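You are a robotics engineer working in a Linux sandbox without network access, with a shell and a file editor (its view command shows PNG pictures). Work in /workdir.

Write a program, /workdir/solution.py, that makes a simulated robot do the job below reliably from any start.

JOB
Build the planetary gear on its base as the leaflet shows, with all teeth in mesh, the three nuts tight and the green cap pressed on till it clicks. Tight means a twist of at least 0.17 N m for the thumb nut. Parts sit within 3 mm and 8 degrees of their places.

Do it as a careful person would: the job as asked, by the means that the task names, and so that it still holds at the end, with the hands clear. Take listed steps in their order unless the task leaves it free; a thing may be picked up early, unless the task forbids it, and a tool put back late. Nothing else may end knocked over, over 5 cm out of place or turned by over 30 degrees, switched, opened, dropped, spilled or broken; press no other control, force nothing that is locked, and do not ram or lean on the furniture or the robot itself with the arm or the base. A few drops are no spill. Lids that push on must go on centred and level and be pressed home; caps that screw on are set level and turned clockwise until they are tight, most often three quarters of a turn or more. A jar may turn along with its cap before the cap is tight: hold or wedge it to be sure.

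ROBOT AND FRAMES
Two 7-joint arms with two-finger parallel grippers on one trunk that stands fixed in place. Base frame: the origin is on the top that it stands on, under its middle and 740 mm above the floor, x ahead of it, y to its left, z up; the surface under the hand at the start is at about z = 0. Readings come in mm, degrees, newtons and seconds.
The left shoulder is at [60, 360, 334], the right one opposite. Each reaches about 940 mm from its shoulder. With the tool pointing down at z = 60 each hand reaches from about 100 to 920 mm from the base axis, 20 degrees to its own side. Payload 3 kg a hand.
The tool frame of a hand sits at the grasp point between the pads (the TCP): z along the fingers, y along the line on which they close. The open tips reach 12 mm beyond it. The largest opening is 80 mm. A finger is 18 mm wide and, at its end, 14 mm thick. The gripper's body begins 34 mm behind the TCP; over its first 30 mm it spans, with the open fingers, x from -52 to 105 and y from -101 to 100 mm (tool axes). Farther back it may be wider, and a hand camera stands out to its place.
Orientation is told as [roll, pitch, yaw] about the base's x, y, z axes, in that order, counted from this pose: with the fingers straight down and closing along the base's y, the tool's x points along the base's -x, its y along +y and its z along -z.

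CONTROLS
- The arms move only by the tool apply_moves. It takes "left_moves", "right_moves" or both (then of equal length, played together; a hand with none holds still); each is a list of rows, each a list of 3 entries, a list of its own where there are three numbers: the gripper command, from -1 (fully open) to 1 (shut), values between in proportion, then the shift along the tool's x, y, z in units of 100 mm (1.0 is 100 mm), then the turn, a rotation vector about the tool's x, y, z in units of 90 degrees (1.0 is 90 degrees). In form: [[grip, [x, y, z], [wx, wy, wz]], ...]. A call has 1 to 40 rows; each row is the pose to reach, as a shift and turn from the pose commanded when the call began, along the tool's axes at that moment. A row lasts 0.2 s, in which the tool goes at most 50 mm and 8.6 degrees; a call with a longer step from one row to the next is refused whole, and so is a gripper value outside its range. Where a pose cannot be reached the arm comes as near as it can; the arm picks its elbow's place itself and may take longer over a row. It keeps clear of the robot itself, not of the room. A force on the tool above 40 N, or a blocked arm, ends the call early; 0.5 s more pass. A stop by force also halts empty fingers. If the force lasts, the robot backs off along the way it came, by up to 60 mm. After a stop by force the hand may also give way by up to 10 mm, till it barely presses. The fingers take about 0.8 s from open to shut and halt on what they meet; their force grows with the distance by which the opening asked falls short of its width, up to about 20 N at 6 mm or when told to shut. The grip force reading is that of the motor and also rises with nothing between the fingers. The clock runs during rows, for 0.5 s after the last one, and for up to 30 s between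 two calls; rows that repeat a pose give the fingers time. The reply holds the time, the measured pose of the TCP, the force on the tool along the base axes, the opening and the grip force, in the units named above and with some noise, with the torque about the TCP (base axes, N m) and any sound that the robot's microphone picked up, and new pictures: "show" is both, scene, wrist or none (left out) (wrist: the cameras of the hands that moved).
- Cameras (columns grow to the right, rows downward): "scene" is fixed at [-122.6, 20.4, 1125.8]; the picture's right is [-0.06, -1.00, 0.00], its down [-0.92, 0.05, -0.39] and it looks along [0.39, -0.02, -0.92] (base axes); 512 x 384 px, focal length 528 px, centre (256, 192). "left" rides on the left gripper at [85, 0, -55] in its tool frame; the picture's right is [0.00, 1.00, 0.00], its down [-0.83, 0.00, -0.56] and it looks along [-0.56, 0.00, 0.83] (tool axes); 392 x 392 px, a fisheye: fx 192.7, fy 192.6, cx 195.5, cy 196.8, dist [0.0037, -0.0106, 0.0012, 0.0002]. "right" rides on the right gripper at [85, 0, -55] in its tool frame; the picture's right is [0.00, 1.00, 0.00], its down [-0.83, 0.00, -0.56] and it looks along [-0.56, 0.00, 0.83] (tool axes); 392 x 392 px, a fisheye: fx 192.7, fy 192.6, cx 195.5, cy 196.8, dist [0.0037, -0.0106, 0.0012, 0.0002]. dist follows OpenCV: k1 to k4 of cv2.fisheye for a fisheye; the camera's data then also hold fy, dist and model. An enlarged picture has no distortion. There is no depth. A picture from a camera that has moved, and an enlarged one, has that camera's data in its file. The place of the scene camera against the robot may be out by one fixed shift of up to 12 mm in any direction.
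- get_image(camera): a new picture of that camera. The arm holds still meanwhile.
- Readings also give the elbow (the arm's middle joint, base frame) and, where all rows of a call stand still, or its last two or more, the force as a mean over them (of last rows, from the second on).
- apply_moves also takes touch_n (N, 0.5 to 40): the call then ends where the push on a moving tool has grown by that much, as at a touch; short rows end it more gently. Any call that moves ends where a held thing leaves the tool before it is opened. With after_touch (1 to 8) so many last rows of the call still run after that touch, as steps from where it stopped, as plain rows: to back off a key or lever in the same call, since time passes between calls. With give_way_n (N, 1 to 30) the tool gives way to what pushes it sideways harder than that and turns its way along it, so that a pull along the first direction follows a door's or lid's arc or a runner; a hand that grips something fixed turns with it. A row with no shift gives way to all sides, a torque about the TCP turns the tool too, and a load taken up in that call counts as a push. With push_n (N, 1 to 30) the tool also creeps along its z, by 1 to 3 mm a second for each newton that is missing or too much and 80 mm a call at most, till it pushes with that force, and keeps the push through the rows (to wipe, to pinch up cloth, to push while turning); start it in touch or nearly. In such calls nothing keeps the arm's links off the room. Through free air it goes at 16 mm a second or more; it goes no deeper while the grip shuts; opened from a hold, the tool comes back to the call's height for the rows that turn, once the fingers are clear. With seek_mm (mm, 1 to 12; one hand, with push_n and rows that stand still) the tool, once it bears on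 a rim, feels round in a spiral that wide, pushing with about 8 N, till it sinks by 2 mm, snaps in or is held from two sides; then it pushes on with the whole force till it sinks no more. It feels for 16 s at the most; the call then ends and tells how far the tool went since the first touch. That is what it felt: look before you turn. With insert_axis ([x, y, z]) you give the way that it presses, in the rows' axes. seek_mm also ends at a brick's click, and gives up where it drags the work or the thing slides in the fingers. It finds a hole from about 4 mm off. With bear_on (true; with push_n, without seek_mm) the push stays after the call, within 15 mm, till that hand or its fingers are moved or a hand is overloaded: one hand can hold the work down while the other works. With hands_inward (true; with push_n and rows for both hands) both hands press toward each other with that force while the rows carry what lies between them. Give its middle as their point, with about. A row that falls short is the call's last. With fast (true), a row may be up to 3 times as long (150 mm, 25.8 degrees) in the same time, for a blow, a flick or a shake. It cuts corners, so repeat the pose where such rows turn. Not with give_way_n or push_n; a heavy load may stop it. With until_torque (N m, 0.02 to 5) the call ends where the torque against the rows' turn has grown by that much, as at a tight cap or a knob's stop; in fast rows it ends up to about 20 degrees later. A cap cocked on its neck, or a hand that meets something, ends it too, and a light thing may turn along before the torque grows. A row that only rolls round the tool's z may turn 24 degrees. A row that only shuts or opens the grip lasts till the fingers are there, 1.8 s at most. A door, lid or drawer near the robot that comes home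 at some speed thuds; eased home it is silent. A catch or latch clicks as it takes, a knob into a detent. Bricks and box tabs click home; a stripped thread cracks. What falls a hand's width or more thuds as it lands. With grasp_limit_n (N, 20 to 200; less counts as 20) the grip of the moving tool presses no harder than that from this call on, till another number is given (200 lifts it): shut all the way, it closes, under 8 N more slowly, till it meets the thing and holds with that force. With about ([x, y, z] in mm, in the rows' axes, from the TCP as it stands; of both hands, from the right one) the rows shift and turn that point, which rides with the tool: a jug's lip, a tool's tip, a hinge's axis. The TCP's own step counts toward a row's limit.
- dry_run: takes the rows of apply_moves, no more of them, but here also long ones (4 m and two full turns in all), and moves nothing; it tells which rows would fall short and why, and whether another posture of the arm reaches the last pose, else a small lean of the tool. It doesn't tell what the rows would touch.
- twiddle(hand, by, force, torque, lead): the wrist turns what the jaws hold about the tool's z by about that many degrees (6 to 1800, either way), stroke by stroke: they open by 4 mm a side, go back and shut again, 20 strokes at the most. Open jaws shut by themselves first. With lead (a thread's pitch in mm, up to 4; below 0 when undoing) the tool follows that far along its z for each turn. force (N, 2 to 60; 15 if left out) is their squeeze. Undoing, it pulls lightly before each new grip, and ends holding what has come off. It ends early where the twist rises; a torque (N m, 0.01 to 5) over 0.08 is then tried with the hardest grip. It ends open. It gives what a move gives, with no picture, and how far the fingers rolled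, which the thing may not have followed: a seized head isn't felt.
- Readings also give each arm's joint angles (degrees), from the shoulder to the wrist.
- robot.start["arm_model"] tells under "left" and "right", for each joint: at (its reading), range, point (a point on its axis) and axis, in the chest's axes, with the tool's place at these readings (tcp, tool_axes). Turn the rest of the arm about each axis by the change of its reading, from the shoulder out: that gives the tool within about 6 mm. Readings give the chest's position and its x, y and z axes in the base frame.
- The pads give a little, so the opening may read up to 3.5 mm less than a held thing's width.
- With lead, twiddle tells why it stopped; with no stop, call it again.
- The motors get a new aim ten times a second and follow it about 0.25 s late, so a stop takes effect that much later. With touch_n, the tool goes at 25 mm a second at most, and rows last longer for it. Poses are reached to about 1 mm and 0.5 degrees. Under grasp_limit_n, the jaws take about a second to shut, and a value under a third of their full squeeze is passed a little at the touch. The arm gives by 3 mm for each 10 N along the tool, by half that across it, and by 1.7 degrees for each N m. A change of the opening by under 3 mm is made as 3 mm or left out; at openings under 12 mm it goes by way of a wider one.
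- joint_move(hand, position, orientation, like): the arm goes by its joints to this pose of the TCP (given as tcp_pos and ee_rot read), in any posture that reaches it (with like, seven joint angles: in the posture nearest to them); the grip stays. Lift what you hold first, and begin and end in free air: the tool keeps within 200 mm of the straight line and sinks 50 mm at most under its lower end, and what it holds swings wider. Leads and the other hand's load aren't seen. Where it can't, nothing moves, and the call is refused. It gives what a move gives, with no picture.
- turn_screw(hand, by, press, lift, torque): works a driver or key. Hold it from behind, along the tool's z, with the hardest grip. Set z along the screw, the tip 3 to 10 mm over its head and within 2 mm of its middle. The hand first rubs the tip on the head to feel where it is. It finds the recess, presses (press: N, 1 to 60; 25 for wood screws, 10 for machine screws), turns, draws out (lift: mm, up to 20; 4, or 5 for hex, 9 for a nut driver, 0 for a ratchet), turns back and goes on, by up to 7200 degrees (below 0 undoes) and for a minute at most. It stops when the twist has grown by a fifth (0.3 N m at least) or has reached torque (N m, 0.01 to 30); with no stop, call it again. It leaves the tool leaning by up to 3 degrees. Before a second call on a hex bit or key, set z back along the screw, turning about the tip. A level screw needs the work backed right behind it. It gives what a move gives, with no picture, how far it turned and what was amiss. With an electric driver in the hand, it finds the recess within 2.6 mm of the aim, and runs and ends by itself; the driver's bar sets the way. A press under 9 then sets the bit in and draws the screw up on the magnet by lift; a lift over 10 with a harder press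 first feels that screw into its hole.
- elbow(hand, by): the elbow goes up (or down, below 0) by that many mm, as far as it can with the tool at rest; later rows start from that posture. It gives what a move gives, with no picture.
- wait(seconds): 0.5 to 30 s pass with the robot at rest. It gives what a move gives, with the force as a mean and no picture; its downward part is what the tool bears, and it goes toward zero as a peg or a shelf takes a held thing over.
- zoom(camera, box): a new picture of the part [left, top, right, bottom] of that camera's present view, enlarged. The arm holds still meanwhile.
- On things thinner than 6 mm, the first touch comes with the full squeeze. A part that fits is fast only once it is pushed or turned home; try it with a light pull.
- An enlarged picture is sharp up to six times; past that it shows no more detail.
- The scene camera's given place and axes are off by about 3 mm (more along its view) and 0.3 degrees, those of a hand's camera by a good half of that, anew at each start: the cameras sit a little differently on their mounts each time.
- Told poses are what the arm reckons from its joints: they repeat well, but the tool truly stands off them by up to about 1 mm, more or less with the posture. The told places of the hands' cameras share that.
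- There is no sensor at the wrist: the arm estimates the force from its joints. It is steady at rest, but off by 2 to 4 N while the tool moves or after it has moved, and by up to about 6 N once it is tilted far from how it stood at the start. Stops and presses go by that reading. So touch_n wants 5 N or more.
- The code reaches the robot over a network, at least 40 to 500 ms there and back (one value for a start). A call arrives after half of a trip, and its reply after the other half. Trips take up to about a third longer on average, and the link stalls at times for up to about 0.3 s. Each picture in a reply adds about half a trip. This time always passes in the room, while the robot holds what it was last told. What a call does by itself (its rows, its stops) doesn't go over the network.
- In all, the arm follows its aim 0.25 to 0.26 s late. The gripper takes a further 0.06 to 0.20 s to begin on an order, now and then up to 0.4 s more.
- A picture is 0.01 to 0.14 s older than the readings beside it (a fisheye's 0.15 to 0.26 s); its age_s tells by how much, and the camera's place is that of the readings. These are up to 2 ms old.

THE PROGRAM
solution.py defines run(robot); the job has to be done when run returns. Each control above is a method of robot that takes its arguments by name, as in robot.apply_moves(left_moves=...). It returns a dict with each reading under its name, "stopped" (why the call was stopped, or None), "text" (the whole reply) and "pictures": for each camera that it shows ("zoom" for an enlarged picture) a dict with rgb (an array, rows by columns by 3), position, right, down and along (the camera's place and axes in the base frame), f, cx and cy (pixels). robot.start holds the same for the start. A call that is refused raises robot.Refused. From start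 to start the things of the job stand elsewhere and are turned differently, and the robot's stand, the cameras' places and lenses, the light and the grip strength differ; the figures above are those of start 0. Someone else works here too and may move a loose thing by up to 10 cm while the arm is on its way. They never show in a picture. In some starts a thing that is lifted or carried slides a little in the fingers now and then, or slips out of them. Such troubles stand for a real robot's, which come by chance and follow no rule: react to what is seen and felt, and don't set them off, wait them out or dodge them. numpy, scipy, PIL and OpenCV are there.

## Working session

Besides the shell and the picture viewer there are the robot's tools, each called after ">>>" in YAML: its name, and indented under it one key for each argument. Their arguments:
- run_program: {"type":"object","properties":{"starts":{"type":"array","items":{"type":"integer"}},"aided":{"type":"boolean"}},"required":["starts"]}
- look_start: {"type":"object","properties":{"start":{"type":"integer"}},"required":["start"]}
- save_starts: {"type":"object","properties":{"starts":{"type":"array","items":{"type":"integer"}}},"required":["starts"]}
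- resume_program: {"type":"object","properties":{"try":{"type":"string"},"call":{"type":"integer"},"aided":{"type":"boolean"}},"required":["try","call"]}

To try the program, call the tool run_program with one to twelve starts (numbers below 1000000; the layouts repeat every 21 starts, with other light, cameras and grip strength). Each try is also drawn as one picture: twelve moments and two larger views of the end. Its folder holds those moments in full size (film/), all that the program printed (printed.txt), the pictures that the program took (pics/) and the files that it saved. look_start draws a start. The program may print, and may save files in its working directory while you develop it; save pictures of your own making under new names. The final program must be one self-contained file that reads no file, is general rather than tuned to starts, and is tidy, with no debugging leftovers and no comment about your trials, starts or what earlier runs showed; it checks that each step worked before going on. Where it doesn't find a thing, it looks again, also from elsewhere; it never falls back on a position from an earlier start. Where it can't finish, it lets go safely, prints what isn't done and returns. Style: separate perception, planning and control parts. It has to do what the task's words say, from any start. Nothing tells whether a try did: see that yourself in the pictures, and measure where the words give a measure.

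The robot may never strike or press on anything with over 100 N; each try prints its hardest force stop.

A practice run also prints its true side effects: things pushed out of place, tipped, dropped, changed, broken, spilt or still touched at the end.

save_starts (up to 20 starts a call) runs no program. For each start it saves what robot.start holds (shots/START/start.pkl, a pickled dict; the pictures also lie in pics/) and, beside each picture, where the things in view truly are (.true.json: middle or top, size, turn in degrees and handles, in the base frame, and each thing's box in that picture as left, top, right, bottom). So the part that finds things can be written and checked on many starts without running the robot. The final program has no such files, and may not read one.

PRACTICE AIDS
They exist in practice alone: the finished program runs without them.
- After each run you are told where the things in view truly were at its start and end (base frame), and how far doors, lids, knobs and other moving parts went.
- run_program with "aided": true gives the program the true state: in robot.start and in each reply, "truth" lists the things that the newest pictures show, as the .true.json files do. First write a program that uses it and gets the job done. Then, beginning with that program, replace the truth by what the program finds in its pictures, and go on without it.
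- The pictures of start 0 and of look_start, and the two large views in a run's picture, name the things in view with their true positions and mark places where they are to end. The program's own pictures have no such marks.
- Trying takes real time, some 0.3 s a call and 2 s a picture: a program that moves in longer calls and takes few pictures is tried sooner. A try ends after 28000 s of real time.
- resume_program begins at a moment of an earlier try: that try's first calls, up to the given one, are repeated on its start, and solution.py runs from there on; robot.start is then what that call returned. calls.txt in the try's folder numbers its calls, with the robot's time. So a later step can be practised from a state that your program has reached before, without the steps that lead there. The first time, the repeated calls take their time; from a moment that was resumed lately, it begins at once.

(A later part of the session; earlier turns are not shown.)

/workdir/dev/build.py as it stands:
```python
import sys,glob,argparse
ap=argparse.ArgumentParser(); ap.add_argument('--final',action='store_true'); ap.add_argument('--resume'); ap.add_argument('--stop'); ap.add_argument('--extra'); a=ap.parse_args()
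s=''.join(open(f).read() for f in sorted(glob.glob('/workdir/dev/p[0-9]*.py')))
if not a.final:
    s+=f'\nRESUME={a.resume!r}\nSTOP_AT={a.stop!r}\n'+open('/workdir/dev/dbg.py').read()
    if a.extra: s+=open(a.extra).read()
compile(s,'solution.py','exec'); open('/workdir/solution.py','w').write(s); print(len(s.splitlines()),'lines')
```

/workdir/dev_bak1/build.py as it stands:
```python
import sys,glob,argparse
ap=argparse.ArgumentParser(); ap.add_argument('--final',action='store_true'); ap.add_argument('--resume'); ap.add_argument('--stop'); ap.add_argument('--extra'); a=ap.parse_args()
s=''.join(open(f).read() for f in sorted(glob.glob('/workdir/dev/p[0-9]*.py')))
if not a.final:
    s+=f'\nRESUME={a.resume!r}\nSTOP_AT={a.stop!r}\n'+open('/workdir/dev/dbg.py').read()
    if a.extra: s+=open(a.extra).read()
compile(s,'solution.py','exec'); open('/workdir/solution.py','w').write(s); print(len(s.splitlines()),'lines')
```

```bash
cd /workdir; ls; ls dev; wc -l dev/p*.py dev/dbg.py dev/build.py; ls runs
```

```text
dev
dev_bak1
pics
runs
shots
solution.py
start0
truth.py
X0.pkl
b2.py
b3.py
b4.py
build.py
bundle.py
cal.py
cal_shapes.py
calb.py
dbg.py
e1.py
e2.py
e3.py
e4.py
e5.py
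ed.py
env.py
f1.py
f2.py
lg.sh
lib0.py
mont.py
p0_head.py
p1_geom.py
p1b_parts.py
p2_view.py
p3_find.py
p4_plan.py
p5_arm.py
p6_job.py
t_plan.py
t_state.py
tools.py
v1.py
v2.py
v3.py
v4.py
v5.py
v6.py
v7.py
v8.py
   16 dev/p0_head.py
  238 dev/p1_geom.py
  104 dev/p1b_parts.py
  206 dev/p2_view.py
  219 dev/p3_find.py
  287 dev/p4_plan.py
  176 dev/p5_arm.py
  400 dev/p6_job.py
  143 dev/dbg.py
    7 dev/build.py
 1796 total
002_start0
003_start0
004_start0
005_start0
006_start1
006_start12
006_start5
006_start9
007_start0
008_start0
009_start0
009_start1
009_start9
010_start0
011_start0
012_start0
012_start1
012_start9
013_start9
014_start9
015_start9
```

```bash
cd /workdir/dev; cat p0_head.py p1_geom.py p1b_parts.py
```

```text
"""Builds the two-stage planetary gear of the leaflet with two arms.

Parts: geometry (models of the parts and of the hand), perception (finding the
parts and fitting their models to the hand cameras' pictures), planning (where
each part belongs, how to hold it), control (moving the arms), and the job.
Lengths are in mm, angles in degrees, forces in N.
"""
import copy
import itertools
import math
from functools import cached_property

import cv2
import numpy as np
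from scipy.spatial.transform import Rotation


# =============================================================================
# Geometry
# =============================================================================

UPRIGHT = np.array([0.0, 0.0, 1.0])


def rotation(vector):
    return Rotation.from_rotvec(vector, degrees=True).as_matrix()


def about_z(angle):
    return rotation([0.0, 0.0, angle])


def polar(radius, angle):
    return radius * np.array([math.cos(math.radians(angle)), math.sin(math.radians(angle)), 0.0])


def bearing(vector):
    return math.degrees(math.atan2(vector[1], vector[0]))


def wrap(angle, period=360.0):
    return (angle + period / 2) % period - period / 2


def norm(vector):
    return float(np.linalg.norm(vector))


class Pose:
    """A rigid placement: rotation matrix R and position p."""

    def __init__(self, R, p):
        self.R, self.p = np.array(R, float), np.array(p, float)

    @staticmethod
    def upright(p, yaw=0.0):
        return Pose(about_z(yaw), p)

    def __matmul__(self, other):
        return Pose(self.R @ other.R, self.R @ other.p + self.p)

    def inverse(self):
        return Pose(self.R.T, -self.R.T @ self.p)

    def apply(self, points):
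        return np.asarray(points, float) @ self.R.T + self.p

    def toward(self, other, share):
        """The pose that share of the way to the other."""
        turn = Rotation.from_matrix(other.R @ self.R.T).as_rotvec(degrees=True)
        return Pose(rotation(turn * share) @ self.R, self.p + (other.p - self.p) * share)

    def apart(self, other):
        """Distance and angle to the other pose."""
        return norm(other.p - self.p), math.degrees(Rotation.from_matrix(other.R @ self.R.T).magnitude())

    def shifted(self, shift):
        return Pose(self.R, self.p + shift)

    def raised(self, height):
        return self.shifted([0.0, 0.0, height])

    def turned(self, angle, centre=None):
        """Turned about the vertical through centre (default: its own position)."""
        centre = self.p if centre is None else centre
        return Pose(about_z(angle) @ self.R, centre + about_z(angle) @ (self.p - centre))

    @property
    def yaw(self):
        return math.degrees(math.atan2(self.R[1, 0] - self.R[0, 1], self.R[0, 0] + self.R[1, 1]))

    @property
    def tilt(self):
        return math.degrees(math.acos(np.clip(self.R[2, 2], -1, 1)))


def circle(radius, centre=(0.0, 0.0), count=None):
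    count = count or 4 * max(6, round(radius * 1.1))
    angles = np.arange(count) * 2 * np.pi / count
    return np.stack([np.cos(angles), np.sin(angles)], 1) * radius + np.asarray(centre)[:2]


def repeated(points, count):
    """The points, then their copies turned about the origin."""
    return np.vstack([np.asarray(points, float) @ about_z(360 * k / count)[:2, :2].T for k in range(count)])


def hexagon(across_flats):
    return repeated([[across_flats / 2, across_flats / math.sqrt(12)]], 6)


def rectangle(x0, x1, y0, y1):
    return np.array([[x0, y0], [x1, y0], [x1, y1], [x0, y1]], float)


def toothed(flank, count):
    """Gear outline with a tooth on the x axis; flank lists (radius, half width) from root to tip."""
    return repeated([(r, -w) for r, w in flank] + [(r, w) for r, w in flank[::-1]], count)


class Prism:
    """Upright prism from z0 to z1 with bevelled rims; the outline and the holes run counter-clockwise."""

    CELL = 0.2

    def __init__(self, outline, z0, z1, holes=(), bevel=0.0, seen=True):
        self.loops = [outline] + [hole[::-1] for hole in holes]
        self.z0, self.z1, self.bevel, self.seen = z0, z1, bevel, seen
        self.corner = outline.min(0) - 2 * self.CELL
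        self.mask = np.zeros(np.ceil(np.ptp(outline, axis=0) / self.CELL).astype(int)[::-1] + 5, np.uint8)
        cv2.fillPoly(self.mask, [np.round((loop - self.corner) / self.CELL * 16).astype(np.int32)
                                 for loop in self.loops], 1, shift=4)
        self.middle = (outline.min(0) + outline.max(0)) / 2
        self.reach = np.linalg.norm(outline - self.middle, axis=1).max()

    def covers(self, xy):
        cell = np.round((xy - self.corner) / self.CELL).astype(int)
        rows, columns = self.mask.shape
        return self.mask[np.clip(cell[..., 1], 0, rows - 1), np.clip(cell[..., 0], 0, columns - 1)] > 0

    def contains(self, points):
        return self.covers(points[:, :2]) & (points[:, 2] > self.z0) & (points[:, 2] < self.z1)

    def hides(self, points, eye):
        """Which of the points this prism hides from the eye."""
        rays = eye - points
        rise = np.where(np.abs(rays[:, 2]) < 1e-6, 1e-6, rays[:, 2])
        ends = np.sort(np.clip((np.array([[self.z0], [self.z1]]) - points[:, 2]) / rise, 0, 1), axis=0)
        first, last = (points[:, :2] + rays[:, :2] * end[:, None] for end in ends)
        lengths = np.linalg.norm(last - first, axis=1)
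        near = (ends[1] > ends[0]) & (np.linalg.norm((first + last) / 2 - self.middle, axis=1)
                                      < self.reach + lengths / 2)
        hidden = np.zeros(len(points), bool)
        if near.any():
            steps = np.linspace(0, 1, int(np.clip(lengths[near].max() / 0.8, 3, 60)))[:, None, None]
            hidden[near] = self.covers(first[near] + (last - first)[near] * steps).any(0)
        return hidden


class Shape:
    """A solid made of prisms, with sample points along its edges."""

    GAP = 0.45

    def __init__(self, prisms, spacing=1.5):
        self.prisms, self.spacing = prisms, spacing
        rims = [self._rim(prism, loop, top) for prism in prisms if prism.seen
                for loop in prism.loops for top in (True, False)]
        self.rims = np.concatenate(rims, axis=1) if rims else np.zeros((5, 0, 3))
        self.radius = max(np.linalg.norm(prism.loops[0], axis=1).max() for prism in prisms)
        self.height = max(prism.z1 for prism in prisms)

    def contains(self, points):
        return np.any([prism.contains(points) for prism in self.prisms], axis=0)

    def covers(self, xy):
        return np.any([prism.covers(xy) for prism in self.prisms], axis=0)

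    @cached_property
    def surface(self):
        """Points on the solid's tops and sides, for keeping the hand off it."""
        points = []
        for prism in self.prisms:
            step = min(max(4.0, prism.reach / 12), 12.0)
            span = np.arange(-prism.reach, prism.reach, step)
            top = np.stack(np.meshgrid(span, span), -1).reshape(-1, 2) + prism.middle
            rim = np.vstack([np.linspace(a, b, math.ceil(norm(b - a) / step), endpoint=False)
                             for loop in prism.loops for a, b in zip(loop, np.roll(loop, -1, axis=0))])
            layers = [(top[prism.covers(top)], prism.z1)] + [(rim, z) for z in np.arange(prism.z1, prism.z0, -15)]
            points += [np.c_[xy, np.full(len(xy), z)] for xy, z in layers]
        return np.vstack(points)

    def _rim(self, prism, loop, top):
        """Along one level edge: points, tangents, probes (points just outside), and the bevel's
        depth along the normals of the wall and of the flat."""
        sides = np.roll(loop, -1, axis=0) - loop
        lengths = np.linalg.norm(sides, axis=1)
        counts = np.maximum(np.round(lengths / self.spacing), 1).astype(int)
        side = np.repeat(np.arange(len(loop)), counts)
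        along = np.concatenate([(np.arange(n) + 0.5) / n for n in counts])[:, None]
        points = np.c_[loop[side] + sides[side] * along, np.full(len(side), prism.z1 if top else prism.z0)]
        tangents = np.c_[sides[side] / lengths[side, None], np.zeros(len(side))]
        wall, flat = np.cross(tangents, UPRIGHT), np.tile(UPRIGHT if top else -UPRIGHT, (len(side), 1))
        beside, across, beyond = (self.contains(points + self.GAP * step) for step in (wall - flat, wall + flat, flat - wall))
        real = ~beside & (across == beyond) & ~(across & top)
        bevel = prism.bevel * ~across[:, None]
        return np.array([points, tangents, points + self.GAP * (wall + UPRIGHT), bevel * wall, bevel * flat])[:, real]

    def _rims_from(self, eye):
        """A bevelled rim shows as the bevel's outer edge; where it faces the eye it is vague, and counts less."""
        points, tangents, probes, wall, flat = self.rims
        sees_wall, sees_flat, sees_bevel = (((eye - points) * normal).sum(1) > 0 for normal in (wall, flat, wall + flat))
        vague = sees_wall & sees_flat
        share = np.where(vague, 0.5, sees_flat == sees_bevel)[:, None]
        rims = np.array([points - share * flat - (1 - share) * wall, tangents, probes])
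        return rims[:, ~vague | (np.arange(len(vague)) % 4 == 0)]

    def edges(self, eye):
        """The rims, and the upright edges that are outlines as seen from the eye."""
        found = [self._rims_from(eye)]
        for prism in self.prisms:
            for loop in prism.loops if prism.seen and prism.z1 - prism.z0 > 2 * self.spacing else ():
                sides = np.roll(loop, -1, axis=0) - loop
                normals = sides[:, ::-1] * [1, -1] / np.linalg.norm(sides, axis=1)[:, None]
                facing = ((eye[:2] - loop) * normals).sum(1) > 0
                before = np.roll(normals, 1, axis=0)
                turning = (facing != np.roll(facing, 1)) & ((before * sides).sum(1) < 0)
                outward = (normals + before)[turning]
                outward *= self.GAP / np.linalg.norm(outward, axis=1)[:, None]
                heights = np.arange(prism.z0 + self.spacing, prism.z1 - self.spacing / 2, self.spacing)
                points = np.c_[np.tile(loop[turning], (len(heights), 1)), np.repeat(heights, turning.sum())]
                probes = points + np.c_[np.tile(outward, (len(heights), 1)), np.zeros(len(points))]
                upright = np.array([points, np.tile([0.0, 0.0, 1.0], (len(points), 1)), probes])
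                found.append(upright[:, ~self.contains(probes)])
        return np.concatenate(found, axis=1)


class Body:
    """A shape at a pose."""

    def __init__(self, shape, pose):
        self.shape, self.pose = shape, pose

    def hides(self, points, eye):
        inverse = self.pose.inverse()
        points, eye = inverse.apply(points), inverse.apply(eye)
        hidden = np.zeros(len(points), bool)
        for prism in self.shape.prisms:
            hidden |= prism.hides(points, eye)
        return hidden

    @property
    def surface(self):
        return self.pose.apply(self.shape.surface)


def thrice(make):
    return [make(angle) for angle in (0, 120, 240)]


# Every part stands on z = 0 of its own frame, with a tooth, arm, lug or flat on its x axis.
PIN_CIRCLE, POST_CIRCLE = 36.0, 74.0
PLATE_TOP, POST_TOP, STAGE_HEIGHT = 12.0, 88.0, 25.0
BASE_FEET = 2.0
GEAR = [Prism(circle(14.5, count=48), 0.0, 10.0),
        Prism(toothed([(13.5, 2.0), (17.5, 2.3), (20.35, 1.03)], 12), 1.2, 8.8),
        Prism(toothed([(13.5, 1.2), (19.9, 0.3)], 12), 0.2, 9.8, seen=False)]


def carrier_outline():
    corner = [(39 + 6 * math.sin(a), -2 - 6 * math.cos(a)) for a in np.linspace(0, np.pi / 2, 5)]
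    hub = [polar(14.1, angle)[:2] for angle in np.linspace(34.6, 85.4, 6)]
    return repeated(corner + [(x, -y) for x, y in corner[::-1]] + hub, 3)


def lug(angle, height):
    centre = polar(POST_CIRCLE, angle)
    return Prism(circle(9.5, centre), 0.0, height, [circle(3.55, centre)], 0.5)


def post(angle):
    centre = polar(POST_CIRCLE, angle)
    return [Prism(circle(2.92, centre), PLATE_TOP, 70.5), Prism(circle(3.1, centre), 70.5, POST_TOP, bevel=1.0)]


SHAPES = {
    "base": Shape([Prism(rectangle(-80.1, 98.1, -89.9, 89.9), 0.0, PLATE_TOP, bevel=1.0),
                   Prism(circle(7.4), PLATE_TOP, 25.8, bevel=1.0)] + sum(thrice(post), [])
                  + [Prism(circle(5.0, (x, y), 16), PLATE_TOP, 14.1) for x in (-68.3, 86.2) for y in (-78, 78)], 2.0),
    "bush": Shape([Prism(circle(14.0), 0.0, 9.0, [circle(7.8)], 0.6)]),
    "carrier": Shape([Prism(carrier_outline(), 0.0, 5.0, [hexagon(15.5)])]
                     + thrice(lambda a: Prism(circle(4.0, polar(PIN_CIRCLE, a)), 5.0, 22.0, bevel=2.0))),
    "ring": Shape([Prism(circle(66.05, count=144), 15.0, 25.0, [circle(57.2, count=144)]),
                   Prism(circle(60.0), 16.0, 23.8, [toothed([(52.0, 3.15), (58.0, 1.3)], 36) @ about_z(5)[:2, :2].T])]
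                  + thrice(lambda a: lug(a, 25.0)), 2.5),
    "planet": Shape(GEAR + [Prism(circle(9.0), 10.0, 18.0, [circle(4.3)], 0.6)]),
    "sun": Shape(GEAR + [Prism(circle(12.0), 10.0, 19.8, bevel=0.6), Prism(hexagon(15.0), 19.8, 24.9, bevel=0.4)]),
    "bridge": Shape([Prism(circle(22.0), 10.2, 15.0, [circle(14.2)])]
                    + thrice(lambda a: Prism(rectangle(17, 68, -8.05, 8.05) @ about_z(a)[:2, :2].T, 10.2, 15.0))
                    + thrice(lambda a: lug(a, 15.0)), 2.0),
    "nut": Shape([Prism(circle(12.25), 4.0, 13.2, [circle(3.45)], 0.5), Prism(circle(7.5), 0.0, 4.0, [circle(3.45)])]),
    "wheel": Shape([Prism(circle(25.85), 16.0, 28.0, [circle(7.65)], 0.5), Prism(circle(13.8), 0.0, 16.0)]),
    "cap": Shape([Prism(circle(10.8), 5.3, 15.3, bevel=0.8), Prism(circle(6.7), 0.0, 5.3)], 1.0),
}
LEAFLET = Shape([Prism(rectangle(0, 302, -211, 211), -3.0, 0.0, seen=False)])
LEAFLET_LEAN = Pose(rotation([0, -60, 0]), [0, 0, 4])
COLUMN = Shape([Prism(circle(80.0, count=32), 0.0, 330.0, seen=False)])
COUNT = {"bush": 1, "carrier": 2, "ring": 2, "planet": 6, "sun": 2, "bridge": 1, "nut": 3, "wheel": 1, "cap": 1}
PERIOD = {"carrier": 120, "ring": 120, "bridge": 120, "planet": 30, "sun": 60, "wheel": 20}    # others are round


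class Part(Body):
    def __init__(self, kind, pose):
        super().__init__(SHAPES[kind], pose)
        self.kind = kind


# The hand, in its tool frame (z along the fingers).
TIP = 12.0
DOWN = np.diag([-1.0, 1.0, -1.0])


def hand_boxes(opening):
    """Boxes (x0, x1, y0, y1, lowest z) that enclose the hand; each runs on up to the wrist."""
    half = opening / 2
    boxes = [(-20, 20, -102, 102, -34), (-52, -26, -17, 17, -38), (70, 106, -12, 12, -44),
             (20, 72, -5, 5, -66), (-55, 55, -55, 55, -98)]
    for side in (-1, 1):
        boxes += [(-9, 9, *sorted((side * half, side * (half + 14.5))), TIP),
                  (-12, 12, *sorted((side * half, side * (half + 27))), -8)]
    return np.array(boxes, float)


def finger_body(tool, opening):
    """The fingers and the palm, as things that block the hand camera's view."""
    half = opening / 2
    prisms = [Prism(rectangle(-20, 20, -102, 102), -60, -32, seen=False)]
    for side in (-1, 1):
        prisms += [Prism(rectangle(-10, 10, *sorted((side * (half - 0.7), side * (half + 15)))), -10, TIP, seen=False),
                   Prism(rectangle(-13, 13, *sorted((side * (half + 1), side * (half + 28)))), -32, -3, seen=False)]
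    return Body(Shape(prisms), tool)


class PadOutline:
    """The edges of the wide open pads that the hand camera sees, as (y, z) ends in the plane x = 9."""

    SEGMENTS = [((49.3, 8.0), (49.3, -3.5)), ((48.0, -6.3), (41.0, -12.5)),
                ((41.5, 9.7), (48.0, 9.7)), ((34.5, -14.3), (38.0, -14.3))]
    prisms = ()

    def edges(self, eye):
        points, tangents = [], []
        for (first, last), side in itertools.product(self.SEGMENTS, (-1, 1)):
            first, last = (np.array([9.0, side * y, z]) for y, z in (first, last))
            count = round(norm(last - first) / 0.7)
            points.append(np.linspace(first, last, count))
            tangents.append(np.tile((last - first) / norm(last - first), (count, 1)))
        return np.array([np.vstack(points), np.vstack(tangents), np.vstack(points)])
```

```bash
cd /workdir/dev; cat p2_view.py p3_find.py
```

```text
# =============================================================================
# Perception: pictures and model fitting
# =============================================================================

def sample(image, pixels):
    cells = np.clip(np.round(pixels), 0, np.array(image.shape[1::-1]) - 1).astype(int)
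    return image[cells[..., 1], cells[..., 0]]


class View:
    """A picture with its camera: pose (columns: right, down, along) and lens."""

    BINS = 12
    FISHEYE_RIM = 1.05
    OPPONENTS = np.array([[0.33, 0.33, 0.33], [0.7, -0.7, 0.0], [0.35, 0.35, -0.7]], np.float32)

    def __init__(self, picture, pose):
        self.rgb, self.pose = picture["rgb"], pose
        self.focal = np.array([picture["f"], picture.get("fy", picture["f"])])
        self.centre = np.array([picture["cx"], picture["cy"]]) - 0.5
        self.distortion = picture["dist"] if picture.get("model") == "fisheye" else None
        self.valid = np.ones(self.rgb.shape[:2], bool)
        if self.distortion is not None:
            rows, columns = np.indices(self.valid.shape)
            self.valid = np.hypot(columns - self.centre[0], rows - self.centre[1]) < self.FISHEYE_RIM * self.focal[0]

    def project(self, points):
        local = (np.asarray(points, float) - self.pose.p) @ self.pose.R
        if self.distortion is None:
            return self.centre + self.focal * local[..., :2] / np.maximum(local[..., 2:], 1e-3)
        radius = np.maximum(np.linalg.norm(local[..., :2], axis=-1, keepdims=True), 1e-9)
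        angle = np.arctan2(radius, local[..., 2:])
        bent = angle * (1 + sum(k * angle ** (2 * n + 2) for n, k in enumerate(self.distortion)))
        return self.centre + self.focal * local[..., :2] * bent / radius

    def shows(self, pixels, margin=3):
        size = np.array(self.rgb.shape[1::-1])
        return ((pixels >= margin) & (pixels <= size - 1 - margin)).all(-1) & sample(self.valid, pixels)

    def scale(self, point):
        """Pixels per mm around a point."""
        pixels = self.project(point + np.vstack([np.zeros(3), np.eye(3)]))
        return norm(pixels[1:] - pixels[0]) / math.sqrt(2)

    @cached_property
    def gradients(self):
        image = cv2.GaussianBlur(np.sqrt(self.rgb.astype(np.float32) + 25) @ self.OPPONENTS.T, (0, 0), 0.9)
        return [cv2.Scharr(image, cv2.CV_32F, *order, scale=25 / 32) for order in ((1, 0), (0, 1))]

    @cached_property
    def faint(self):
        """Edge strength that just stands out from the picture's grain."""
        gx, gy = self.gradients
        strength = np.sqrt((gx ** 2 + gy ** 2).sum(-1))
        return 1.0 + 2.5 * float(np.percentile(strength[self.valid], 30))

    def edge_maps(self, slack):
        """For each direction, how surely such an edge lies within slack pixels (0 to 1)."""
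        gx, gy = self.gradients
        total = (gx ** 2 + gy ** 2).sum(-1) + 1e-6
        maps = []
        for angle in np.arange(self.BINS) * np.pi / self.BINS:
            across = ((gx * math.cos(angle) + gy * math.sin(angle)) ** 2).sum(-1)
            strength = np.sqrt(across) * (across / total) ** 3
            sure = strength / (strength + 2 * self.faint)
            if slack > 0.7:
                size = 2 * round(slack) + 1
                sure = (sure + cv2.dilate(sure, cv2.getStructuringElement(cv2.MORPH_ELLIPSE, (size, size)))) / 2
            maps.append(np.pad((sure * self.valid)[1:-1, 1:-1], 1))
        return np.array(maps)

    def edge_strength(self, pixels, normals):
        """Strength of the picture's edges across the normals, at pixels (rows) x (columns) x 2."""
        grid = pixels.astype(np.float32)
        gx, gy = (cv2.remap(g, grid[..., 0], grid[..., 1], cv2.INTER_CUBIC) for g in self.gradients)
        across = ((gx * normals[:, None, :1] + gy * normals[:, None, 1:]) ** 2).sum(-1)
        return np.sqrt(across) * across / ((gx ** 2 + gy ** 2).sum(-1) + 1e-6)

    def trace(self, points, tangents):
        """Pixels of edge points, and the edges' normals in the picture."""
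        pixels = self.project(points)
        along = self.project(points + 0.1 * tangents) - pixels
        return pixels, along[:, ::-1] * [1, -1] / np.maximum(np.linalg.norm(along, axis=1), 1e-9)[:, None]


def visible_edges(view, body, others=(), everywhere=False):
    """Points and tangents, in the body's frame, of the edges that the view shows (or would, were it wider)."""
    eye = view.pose.p
    points, tangents, probes = body.shape.edges(body.pose.inverse().apply(eye))
    probes = body.pose.apply(probes)
    rays = (probes - eye) / np.linalg.norm(probes - eye, axis=1)[:, None]
    seen = np.abs((rays * (tangents @ body.pose.R.T)).sum(1)) < 0.993
    if not everywhere:
        seen &= view.shows(view.project(probes))
    for blocker in [body] + [other for other in others if other is not body]:
        seen[seen] = ~blocker.hides(probes[seen], eye)
    return points[seen], tangents[seen]


def edge_offsets(view, pixels, normals, reach):
    """For each pixel, the offset along its normal to the likeliest edge, and that edge's strength."""
    offsets = np.arange(-math.ceil(2 * reach) - 1, math.ceil(2 * reach) + 2) / 2
    strength = view.edge_strength(pixels[:, None] + normals[:, None] * offsets[:, None], normals)
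    before, middle, after = strength[:, :-2], strength[:, 1:-1], strength[:, 2:]
    merit = np.sqrt(middle) * ((middle >= before) & (middle > after)) * np.exp(-(offsets[1:-1] / reach) ** 2)
    best = np.arange(len(pixels)), merit.argmax(1)
    fraction = (before - after)[best] / np.minimum(2 * (before - 2 * middle + after)[best], -1e-6)
    return offsets[1:-1][best[1]] + np.clip(fraction, -0.5, 0.5) / 2, middle[best] * (merit[best] > 0)


def search(view, bodies, others, shifts, turns, slack, points=500, everywhere=False):
    """Moves the bodies together by that turn (about the first one) and shift at which their edges
    fall best on the picture's. slack (mm) is how far an edge may be off. Returns the score, 0 to 1."""
    starts = [body.pose for body in bodies]
    centre = starts[0].p
    maps = view.edge_maps(slack * view.scale(centre))
    best = (0.0, starts)
    for turn in turns:
        poses = [Pose(turn @ start.R, centre + turn @ (start.p - centre)) for start in starts]
        for body, pose in zip(bodies, poses):
            body.pose = pose
        edges = [visible_edges(view, body, list(bodies) + list(others), everywhere) for body in bodies]
        spots = np.vstack([pose.apply(p) for pose, (p, _) in zip(poses, edges)])
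        tangents = np.vstack([t @ pose.R.T for pose, (_, t) in zip(poses, edges)])
        if len(spots) < 12:
            continue
        every = slice(None, None, 1 + len(spots) // points)
        pixels, normals = view.trace(spots[every], tangents[every])
        bins = np.round(np.arctan2(normals[:, 1], normals[:, 0]) / np.pi * view.BINS).astype(int) % view.BINS
        slopes = np.stack([view.project(spots[every] + step) - pixels for step in np.eye(3)], 1)
        scores = sum(sample(maps[b], pixel + shifts @ slope) for b, pixel, slope in zip(bins, pixels, slopes)) / len(bins)
        if scores.max() > best[0]:
            best = (float(scores.max()), [pose.shifted(shifts[scores.argmax()]) for pose in poses])
    for body, pose in zip(bodies, best[1]):
        body.pose = pose
    return best[0]


def grid(step, *spans):
    """Shifts on a grid; each span is a vector, covered in both directions."""
    axes = [np.outer(np.linspace(-1, 1, 2 * math.ceil(norm(span) / step) + 1), span) for span in spans]
    return np.array([sum(parts) for parts in itertools.product(*axes)])


def turns_about(axis, span, step):
    return [rotation(np.asarray(axis) * angle) for angle in np.arange(-span, span + step / 2, step)]


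class Freedom:
    """A small motion that some bodies may have made together, away from where they are expected.
    spread: standard deviations of the shifts along and the turns about the frame's axes."""

    def __init__(self, bodies, spread, frame):
        self.bodies, self.frame = bodies, frame
        self.spread = np.maximum(np.array(spread, float), 1e-3)
        self.amount = np.zeros(6)

    def slopes(self, points):
        """Motion of the points for each unit of the six amounts."""
        axes = self.frame.R.T[:, None]
        return np.concatenate([np.broadcast_to(axes, (3, len(points), 3)),
                               np.cross(axes, points - self.frame.p) * np.pi / 180])

    def advance(self, step):
        self.amount += step
        motion = self.frame @ Pose(rotation(step[3:]), step[:3]) @ self.frame.inverse()
        for body in self.bodies:
            body.pose = motion @ body.pose
        self.frame = self.frame.shifted(self.frame.R @ step[:3])


def refine(view, freedoms, others=(), reaches=(1.6, 1.2, 0.9, 0.7, 0.5, 0.5, 0.5)):
    """Fits the bodies of the freedoms to the picture's edges, looking within reaches (mm) of them.
    Returns, for each body, the share of its visible edges that the picture bears out."""
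    bodies = list({id(body): body for freedom in freedoms for body in freedom.bodies}.values())
    prior = np.concatenate([freedom.spread ** -2 for freedom in freedoms])
    support = {}
    for stage, reach in enumerate(reaches):
        if stage % 3 == 0:
            edges = [visible_edges(view, body, bodies + list(others)) for body in bodies]
        matrix = np.diag(prior)
        pull = -prior * np.concatenate([freedom.amount for freedom in freedoms])
        for body, (points, tangents) in zip(bodies, edges):
            support[body] = 0.0
            if len(points) < 8:
                continue
            points = body.pose.apply(points)
            pixels, normals = view.trace(points, tangents @ body.pose.R.T)
            scale = view.scale(points.mean(0))
            window = max(reach * scale, 1.0 + reach)
            offsets, strength = edge_offsets(view, pixels, normals, window)
            noise = max(0.3, 0.1 * scale) * math.sqrt(max(1.0, len(points) / 80))
            weights = (np.clip(strength / view.faint - 0.5, 0, 3) / 3
                       / (1 + (offsets / (0.6 * window)) ** 2) ** 2 / noise ** 2)
            gain = np.stack([((view.project(points + 0.1 * step) - pixels) * normals).sum(1) * 10
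                             for step in np.eye(3)], 1)
            slopes = np.concatenate([(freedom.slopes(points) * gain).sum(-1) * (body in freedom.bodies)
                                     for freedom in freedoms])
            matrix += slopes * weights @ slopes.T
            pull += slopes @ (weights * offsets)
            support[body] = float(np.mean((strength > view.faint) & (np.abs(offsets) < max(0.9, 0.4 * scale))))
        for freedom, step in zip(freedoms, np.linalg.solve(matrix, pull).reshape(-1, 6)):
            freedom.advance(step)
    return support


# =============================================================================
# Perception: finding things on the table
# =============================================================================

PAINT = {    # hue from, hue to, least saturation, relative to the grey of the table
    "ring": (195, 250, 0.22), "bridge": (10, 30, 0.55), "planet": (31, 58, 0.42), "sun": (-18, 11, 0.42),
    "cap": (95, 175, 0.28), "nut": (33, 58, 0.4), "bush": (12, 34, 0.3)}
SEARCH_ORDER = ("ring", "bridge", "wheel", "planet", "sun", "cap", "nut", "bush", "carrier")
LEAST_SCORE = {"planet": 0.78, "carrier": 0.3}
TABLE_HALF_WIDTH = 595.0


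def level_grid(span, step):
    return grid(step, [span, 0, 0], [0, span, 0])


class Overhead(View):
    """A hand camera's picture, redrawn as if the camera looked straight down at the table."""

    CELL = 2.0

    def __init__(self, view, blockers):
        eye = view.pose.p
        reach = 1.35 * eye[2]
        xs = np.arange(max(60, eye[0] - reach), min(700, eye[0] + reach), self.CELL)
        ys = np.arange(eye[1] - reach, eye[1] + reach, self.CELL)
        self.floor = np.stack(np.broadcast_arrays(xs[:, None], ys, 0.0), -1)
        pixels = view.project(self.floor).astype(np.float32)
        picture = {"rgb": cv2.remap(view.rgb, pixels[..., 0], pixels[..., 1], cv2.INTER_CUBIC),
                   "f": eye[2] / self.CELL, "cx": (eye[1] - ys[0]) / self.CELL + 0.5,
                   "cy": (eye[0] - xs[0]) / self.CELL + 0.5}
        super().__init__(picture, Pose([[0, 1, 0], [1, 0, 0], [0, 0, -1]], eye))
        self.valid = view.shows(pixels)
        self.slant = np.linalg.norm(self.floor - eye, axis=-1) / eye[2]
        for body in blockers:
            self.leave_out(body)
        smooth = cv2.GaussianBlur(self.rgb.astype(np.float32), (0, 0), 0.8)
        grey = np.median(smooth[self.valid & (self.slant < 1.12)], axis=0)
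        self.hue, self.saturation, self.value = cv2.split(cv2.cvtColor(smooth / grey, cv2.COLOR_RGB2HSV))

    def leave_out(self, body, margin=3):
        """Marks what a known body covers, and margin (cells) around it, as not to be searched."""
        hidden = body.hides(self.floor.reshape(-1, 3), self.pose.p).reshape(self.valid.shape)
        self.valid &= cv2.dilate(hidden.astype(np.uint8), np.ones((2 * margin + 1,) * 2, np.uint8)) == 0

    def painted(self, kind):
        """Where the picture has the kind's colour; the wheel and the leaflet are white."""
        if kind not in PAINT:
            return (self.value > 1.35) & (self.saturation < 0.25)
        first, last, least = PAINT[kind]
        return ((self.hue - first) % 360 < last - first) & (self.saturation > least) & (self.value > 0.4)

    def by_colour(self, kind):
        """The patch of the kind's colour that is most like its footprint: (score, part)."""
        shape = SHAPES[kind]
        span = np.arange(-math.ceil(shape.radius / self.CELL) - 5, math.ceil(shape.radius / self.CELL) + 6)
        xy = np.stack(np.meshgrid(span, span), -1) * self.CELL * (1 - shape.height / self.pose.p[2])
        share = np.mean([shape.covers(xy @ about_z(angle)[:2, :2]) for angle in range(0, 120, 7)], axis=0)
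        painted = self.painted(kind).astype(np.float32)
        match = (cv2.filter2D(painted * self.valid, -1, share / (share ** 2).sum())
                 - cv2.filter2D(painted, -1, (share == 0) / (share == 0).sum())) / self.slant ** 0.5
        cell = np.unravel_index(match.argmax(), match.shape)
        middle = self.floor[cell] + (self.pose.p - self.floor[cell]) * 0.7 * shape.height / self.pose.p[2]
        return float(match[cell]), Part(kind, Pose.upright(middle * [1, 1, 0]))

    def by_outline(self, kind, turns):
        """The place where the kind's edges fall best on the picture's: (score, part)."""
        places = self.floor[::2, ::2][(self.valid & (self.slant < 1.45))[::2, ::2]]
        if not len(places):
            return 0.0, None
        part = Part(kind, Pose.upright(places[np.linalg.norm(places - self.pose.p, axis=1).argmin()]))
        search(self, [part], [], places - part.pose.p, turns, 2.5, points=160, everywhere=True)
        return self.settle(part, 4.0, turns_about(UPRIGHT, 6, 2)), part

    def settle(self, part, span, turns):
        return search(self, [part], [], level_grid(span, 1.0), turns, 0.0, everywhere=True)


def find_base(overheads):
    score, base = max((top.by_outline("base", turns_about(UPRIGHT, 12, 3)) for top in overheads),
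                      key=lambda found: found[0])
    return Part("base", base.pose.raised(BASE_FEET)) if score > 0.3 else None


def find_leaflet(overheads):
    """The leaflet's white board: bright just inside its foot and sides, and not just outside."""
    foot = [(0, y, 0) for y in range(-200, 201, 20)]
    sides = [(x, y, 0) for x in range(10, 130, 15) for y in (-211, 211)]
    inward = np.array([(6, 0, 0)] * len(foot) + [(0, -6 * np.sign(y), 0) for _, y, _ in sides])
    border = np.array(foot + sides)
    places = np.array(list(itertools.product(np.arange(400, 640, 4.0), np.arange(-360, 360, 5.0), [0.0])))
    best = (0.0, None)
    for yaw in np.arange(-15, 15.1, 1.5):
        pose = Pose.upright(np.zeros(3), yaw) @ LEAFLET_LEAN
        scores = np.zeros(len(places))
        for top, sign in itertools.product(overheads, (1, -1)):
            pixels = top.project(places[:, None] + pose.apply(border + sign * inward))
            scores += sign * sample(np.pad((top.painted("leaflet") & top.valid)[1:-1, 1:-1], 1), pixels).mean(1)
        if scores.max() > best[0]:
            best = (scores.max(), Body(LEAFLET, pose.shifted(places[scores.argmax()])))
    return best[1] if best[0] > 0.3 else None


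def find_parts(overheads, base, known, wanted):
    """Up to wanted[kind] parts of each kind that lie around the base, other than the known bodies."""
    parts, overheads = [], [copy.copy(top) for top in overheads]
    for top in overheads:
        top.valid = top.valid & (np.abs(top.floor[..., 1] - base.pose.p[1]) < TABLE_HALF_WIDTH)
        for body in known:
            top.leave_out(body, 4)
    for kind in SEARCH_ORDER:
        turns = turns_about(UPRIGHT, PERIOD.get(kind, 0) / 2, 5)
        if kind == "carrier":
            for top in overheads:
                top.leave_out(base, 1)
        for _ in range(wanted[kind]):
            sightings = [(*(top.by_outline(kind, turns[::2]) if kind == "carrier" else top.by_colour(kind)), top)
                         for top in overheads]
            score, part, top = max(sightings, key=lambda found: found[0])
            if score < LEAST_SCORE.get(kind, 0.45):
                break
            if kind != "carrier":
                top.settle(part, 10.0 if kind == "bridge" else 4.0, turns)
                if base.shape.covers(base.pose.inverse().apply(part.pose.p)[:2]):
                    part.pose = part.pose.shifted((top.pose.p - part.pose.p) * (BASE_FEET + PLATE_TOP) / top.pose.p[2])
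            parts.append(part)
            for top in overheads:
                top.leave_out(part)
    return parts


# =============================================================================
# Perception: close looks
# =============================================================================

SUN_HEXAGON = Shape(SHAPES["sun"].prisms[-1:], 0.8)


def tell_hexagon(view, sun, others):
    """A sun's teeth repeat twice as often as the flats of its hexagon: picks the turn that fits those."""
    top = Body(SUN_HEXAGON, sun.pose)
    search(view, [top], others, level_grid(0.3, 0.3), [np.eye(3), rotation(30 * sun.pose.R[:, 2])], 0.0)
    sun.pose = Pose(top.pose.R, sun.pose.p)


def tell_facets(view, wheel):
    """Turns the wheel's model so that one of the 18 faint ridges on its rim lies on its x axis."""
    angles = np.radians(np.arange(0, 360, 2.0))
    outward = np.c_[np.cos(angles), np.sin(angles), 0 * angles] @ wheel.pose.R.T
    rim = wheel.pose.raised(wheel.shape.height - 0.5).p + wheel.shape.radius * outward
    pixels, normals = view.trace(rim, np.cross(UPRIGHT, outward))
    gain = ((view.project(rim + outward) - pixels) * normals).sum(1)
    offsets, strength = edge_offsets(view, pixels, normals, 0.6 * view.scale(wheel.pose.p))
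    usable = (((view.pose.p - rim) * outward).sum(1) < 0) & (strength > view.faint)
    wave = (np.clip(offsets / gain, -0.4, 0.4) * np.exp(18j * angles))[usable].sum()
    wheel.pose = wheel.pose.turned(np.angle(wave, deg=True) / 18)


def locate_loose(view, part, others):
    """Fits a part that lies flat, near where it is thought to be. Returns its support, 0 to 1."""
    turns = {"planet": (15, 3), "sun": (15, 3), "carrier": (15, 3), "ring": (8, 1), "bridge": (8, 1)}
    search(view, [part], others, level_grid(12.0, 1.0), turns_about(UPRIGHT, *turns.get(part.kind, (0, 1))), 0.6)
    turn = 3.0 if part.kind in turns else 0.0
    height = part.pose.p[2]
    support = refine(view, [Freedom([part], [2, 2, 0.5, 0.1, 0.1, turn], part.pose)], others)[part]
    part.pose = Pose.upright([*part.pose.p[:2], height], part.pose.yaw)
    if part.kind == "sun":
        tell_hexagon(view, part, others)
    if part.kind == "wheel":
        tell_facets(view, part)
    return support


def locate_gear(view, base, built, others, doubt=2.5):
    """Fits the base with what is built on it; doubt (mm) tells how far off it may be. Returns the supports."""
    bodies = [base] + list(built)
    search(view, bodies, others, level_grid(doubt, 0.7), turns_about(UPRIGHT, 2.0 * (doubt > 4), 1.0), 0.4)
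    whole = Freedom(bodies, [1.5, 1.5, 0.5, 0.1, 0.1, 0.6], base.pose.raised(40))
    each = [Freedom([part], play_of(part.kind), part.pose) for part in built]
    return refine(view, [whole] + each, others)


def play_of(kind):
    """How far a part in the gear may have shifted and turned since it was last seen."""
    turn = {"ring": 0.2, "bridge": 0.2, "carrier": 1.0, "planet": 2.0, "sun": 2.0}.get(kind, 0.0)
    return [0.3, 0.3, 0.1, 0.1, 0.1, turn]


def height_of_nut(view, nut, bridge, others):
    """How far the nut, which is on one of the posts, stands above the bridge."""
    seats = [bridge.pose.apply(polar(POST_CIRCLE, angle) + bridge.shape.height * UPRIGHT) for angle in (0, 120, 240)]
    seat = min(seats, key=lambda seat: norm(seat - nut.pose.p))
    nut.pose = Pose.upright(seat)
    search(view, [nut], others, grid(0.3, 9 * UPRIGHT, 1.5 * view.pose.R[:, 0]), [np.eye(3)], 0.3)
    return nut.pose.p[2] - seat[2]


def locate_held(view, part, tool, others):
    """Fits the part in the fingers. Returns its support, and whether it has slid or swung in them."""
    expected = part.pose
    twist = {"planet": 9, "sun": 3, "carrier": 4, "ring": 3, "bridge": 2}.get(part.kind, 0)
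    twists = turns_about(UPRIGHT, twist, max(twist / 3, 0.1))
    sag = 1.0 if part.shape.radius > 40 else 0.15
    along, across, down = tool.R.T

    search(view, [part], others, grid(0.5, 1.5 * down, 0.5 * across), twists, 0.3)
    firm = refine(view, [Freedom([part], [0.4, 0.3, 0.7, sag, sag, twist], tool)], others)[part]
    still, part.pose = part.pose, expected
    swings = [swing @ turn for swing in turns_about(across, 18, 3) for turn in twists[::3]]
    search(view, [part], others, grid(1.0, 10 * along, 8 * down, 1.0 * across), swings, 0.6)
    free = refine(view, [Freedom([part], [3.0, 0.5, 3.0, 1.5, 3.0, twist], tool)], others)[part]

    far = part.pose.apart(expected)[0] > 3.0 or part.pose.tilt - still.tilt > 2.5
    if free > firm + (0.04 if far else 0.12):
        return free, True
    part.pose = still
    return firm, False
```

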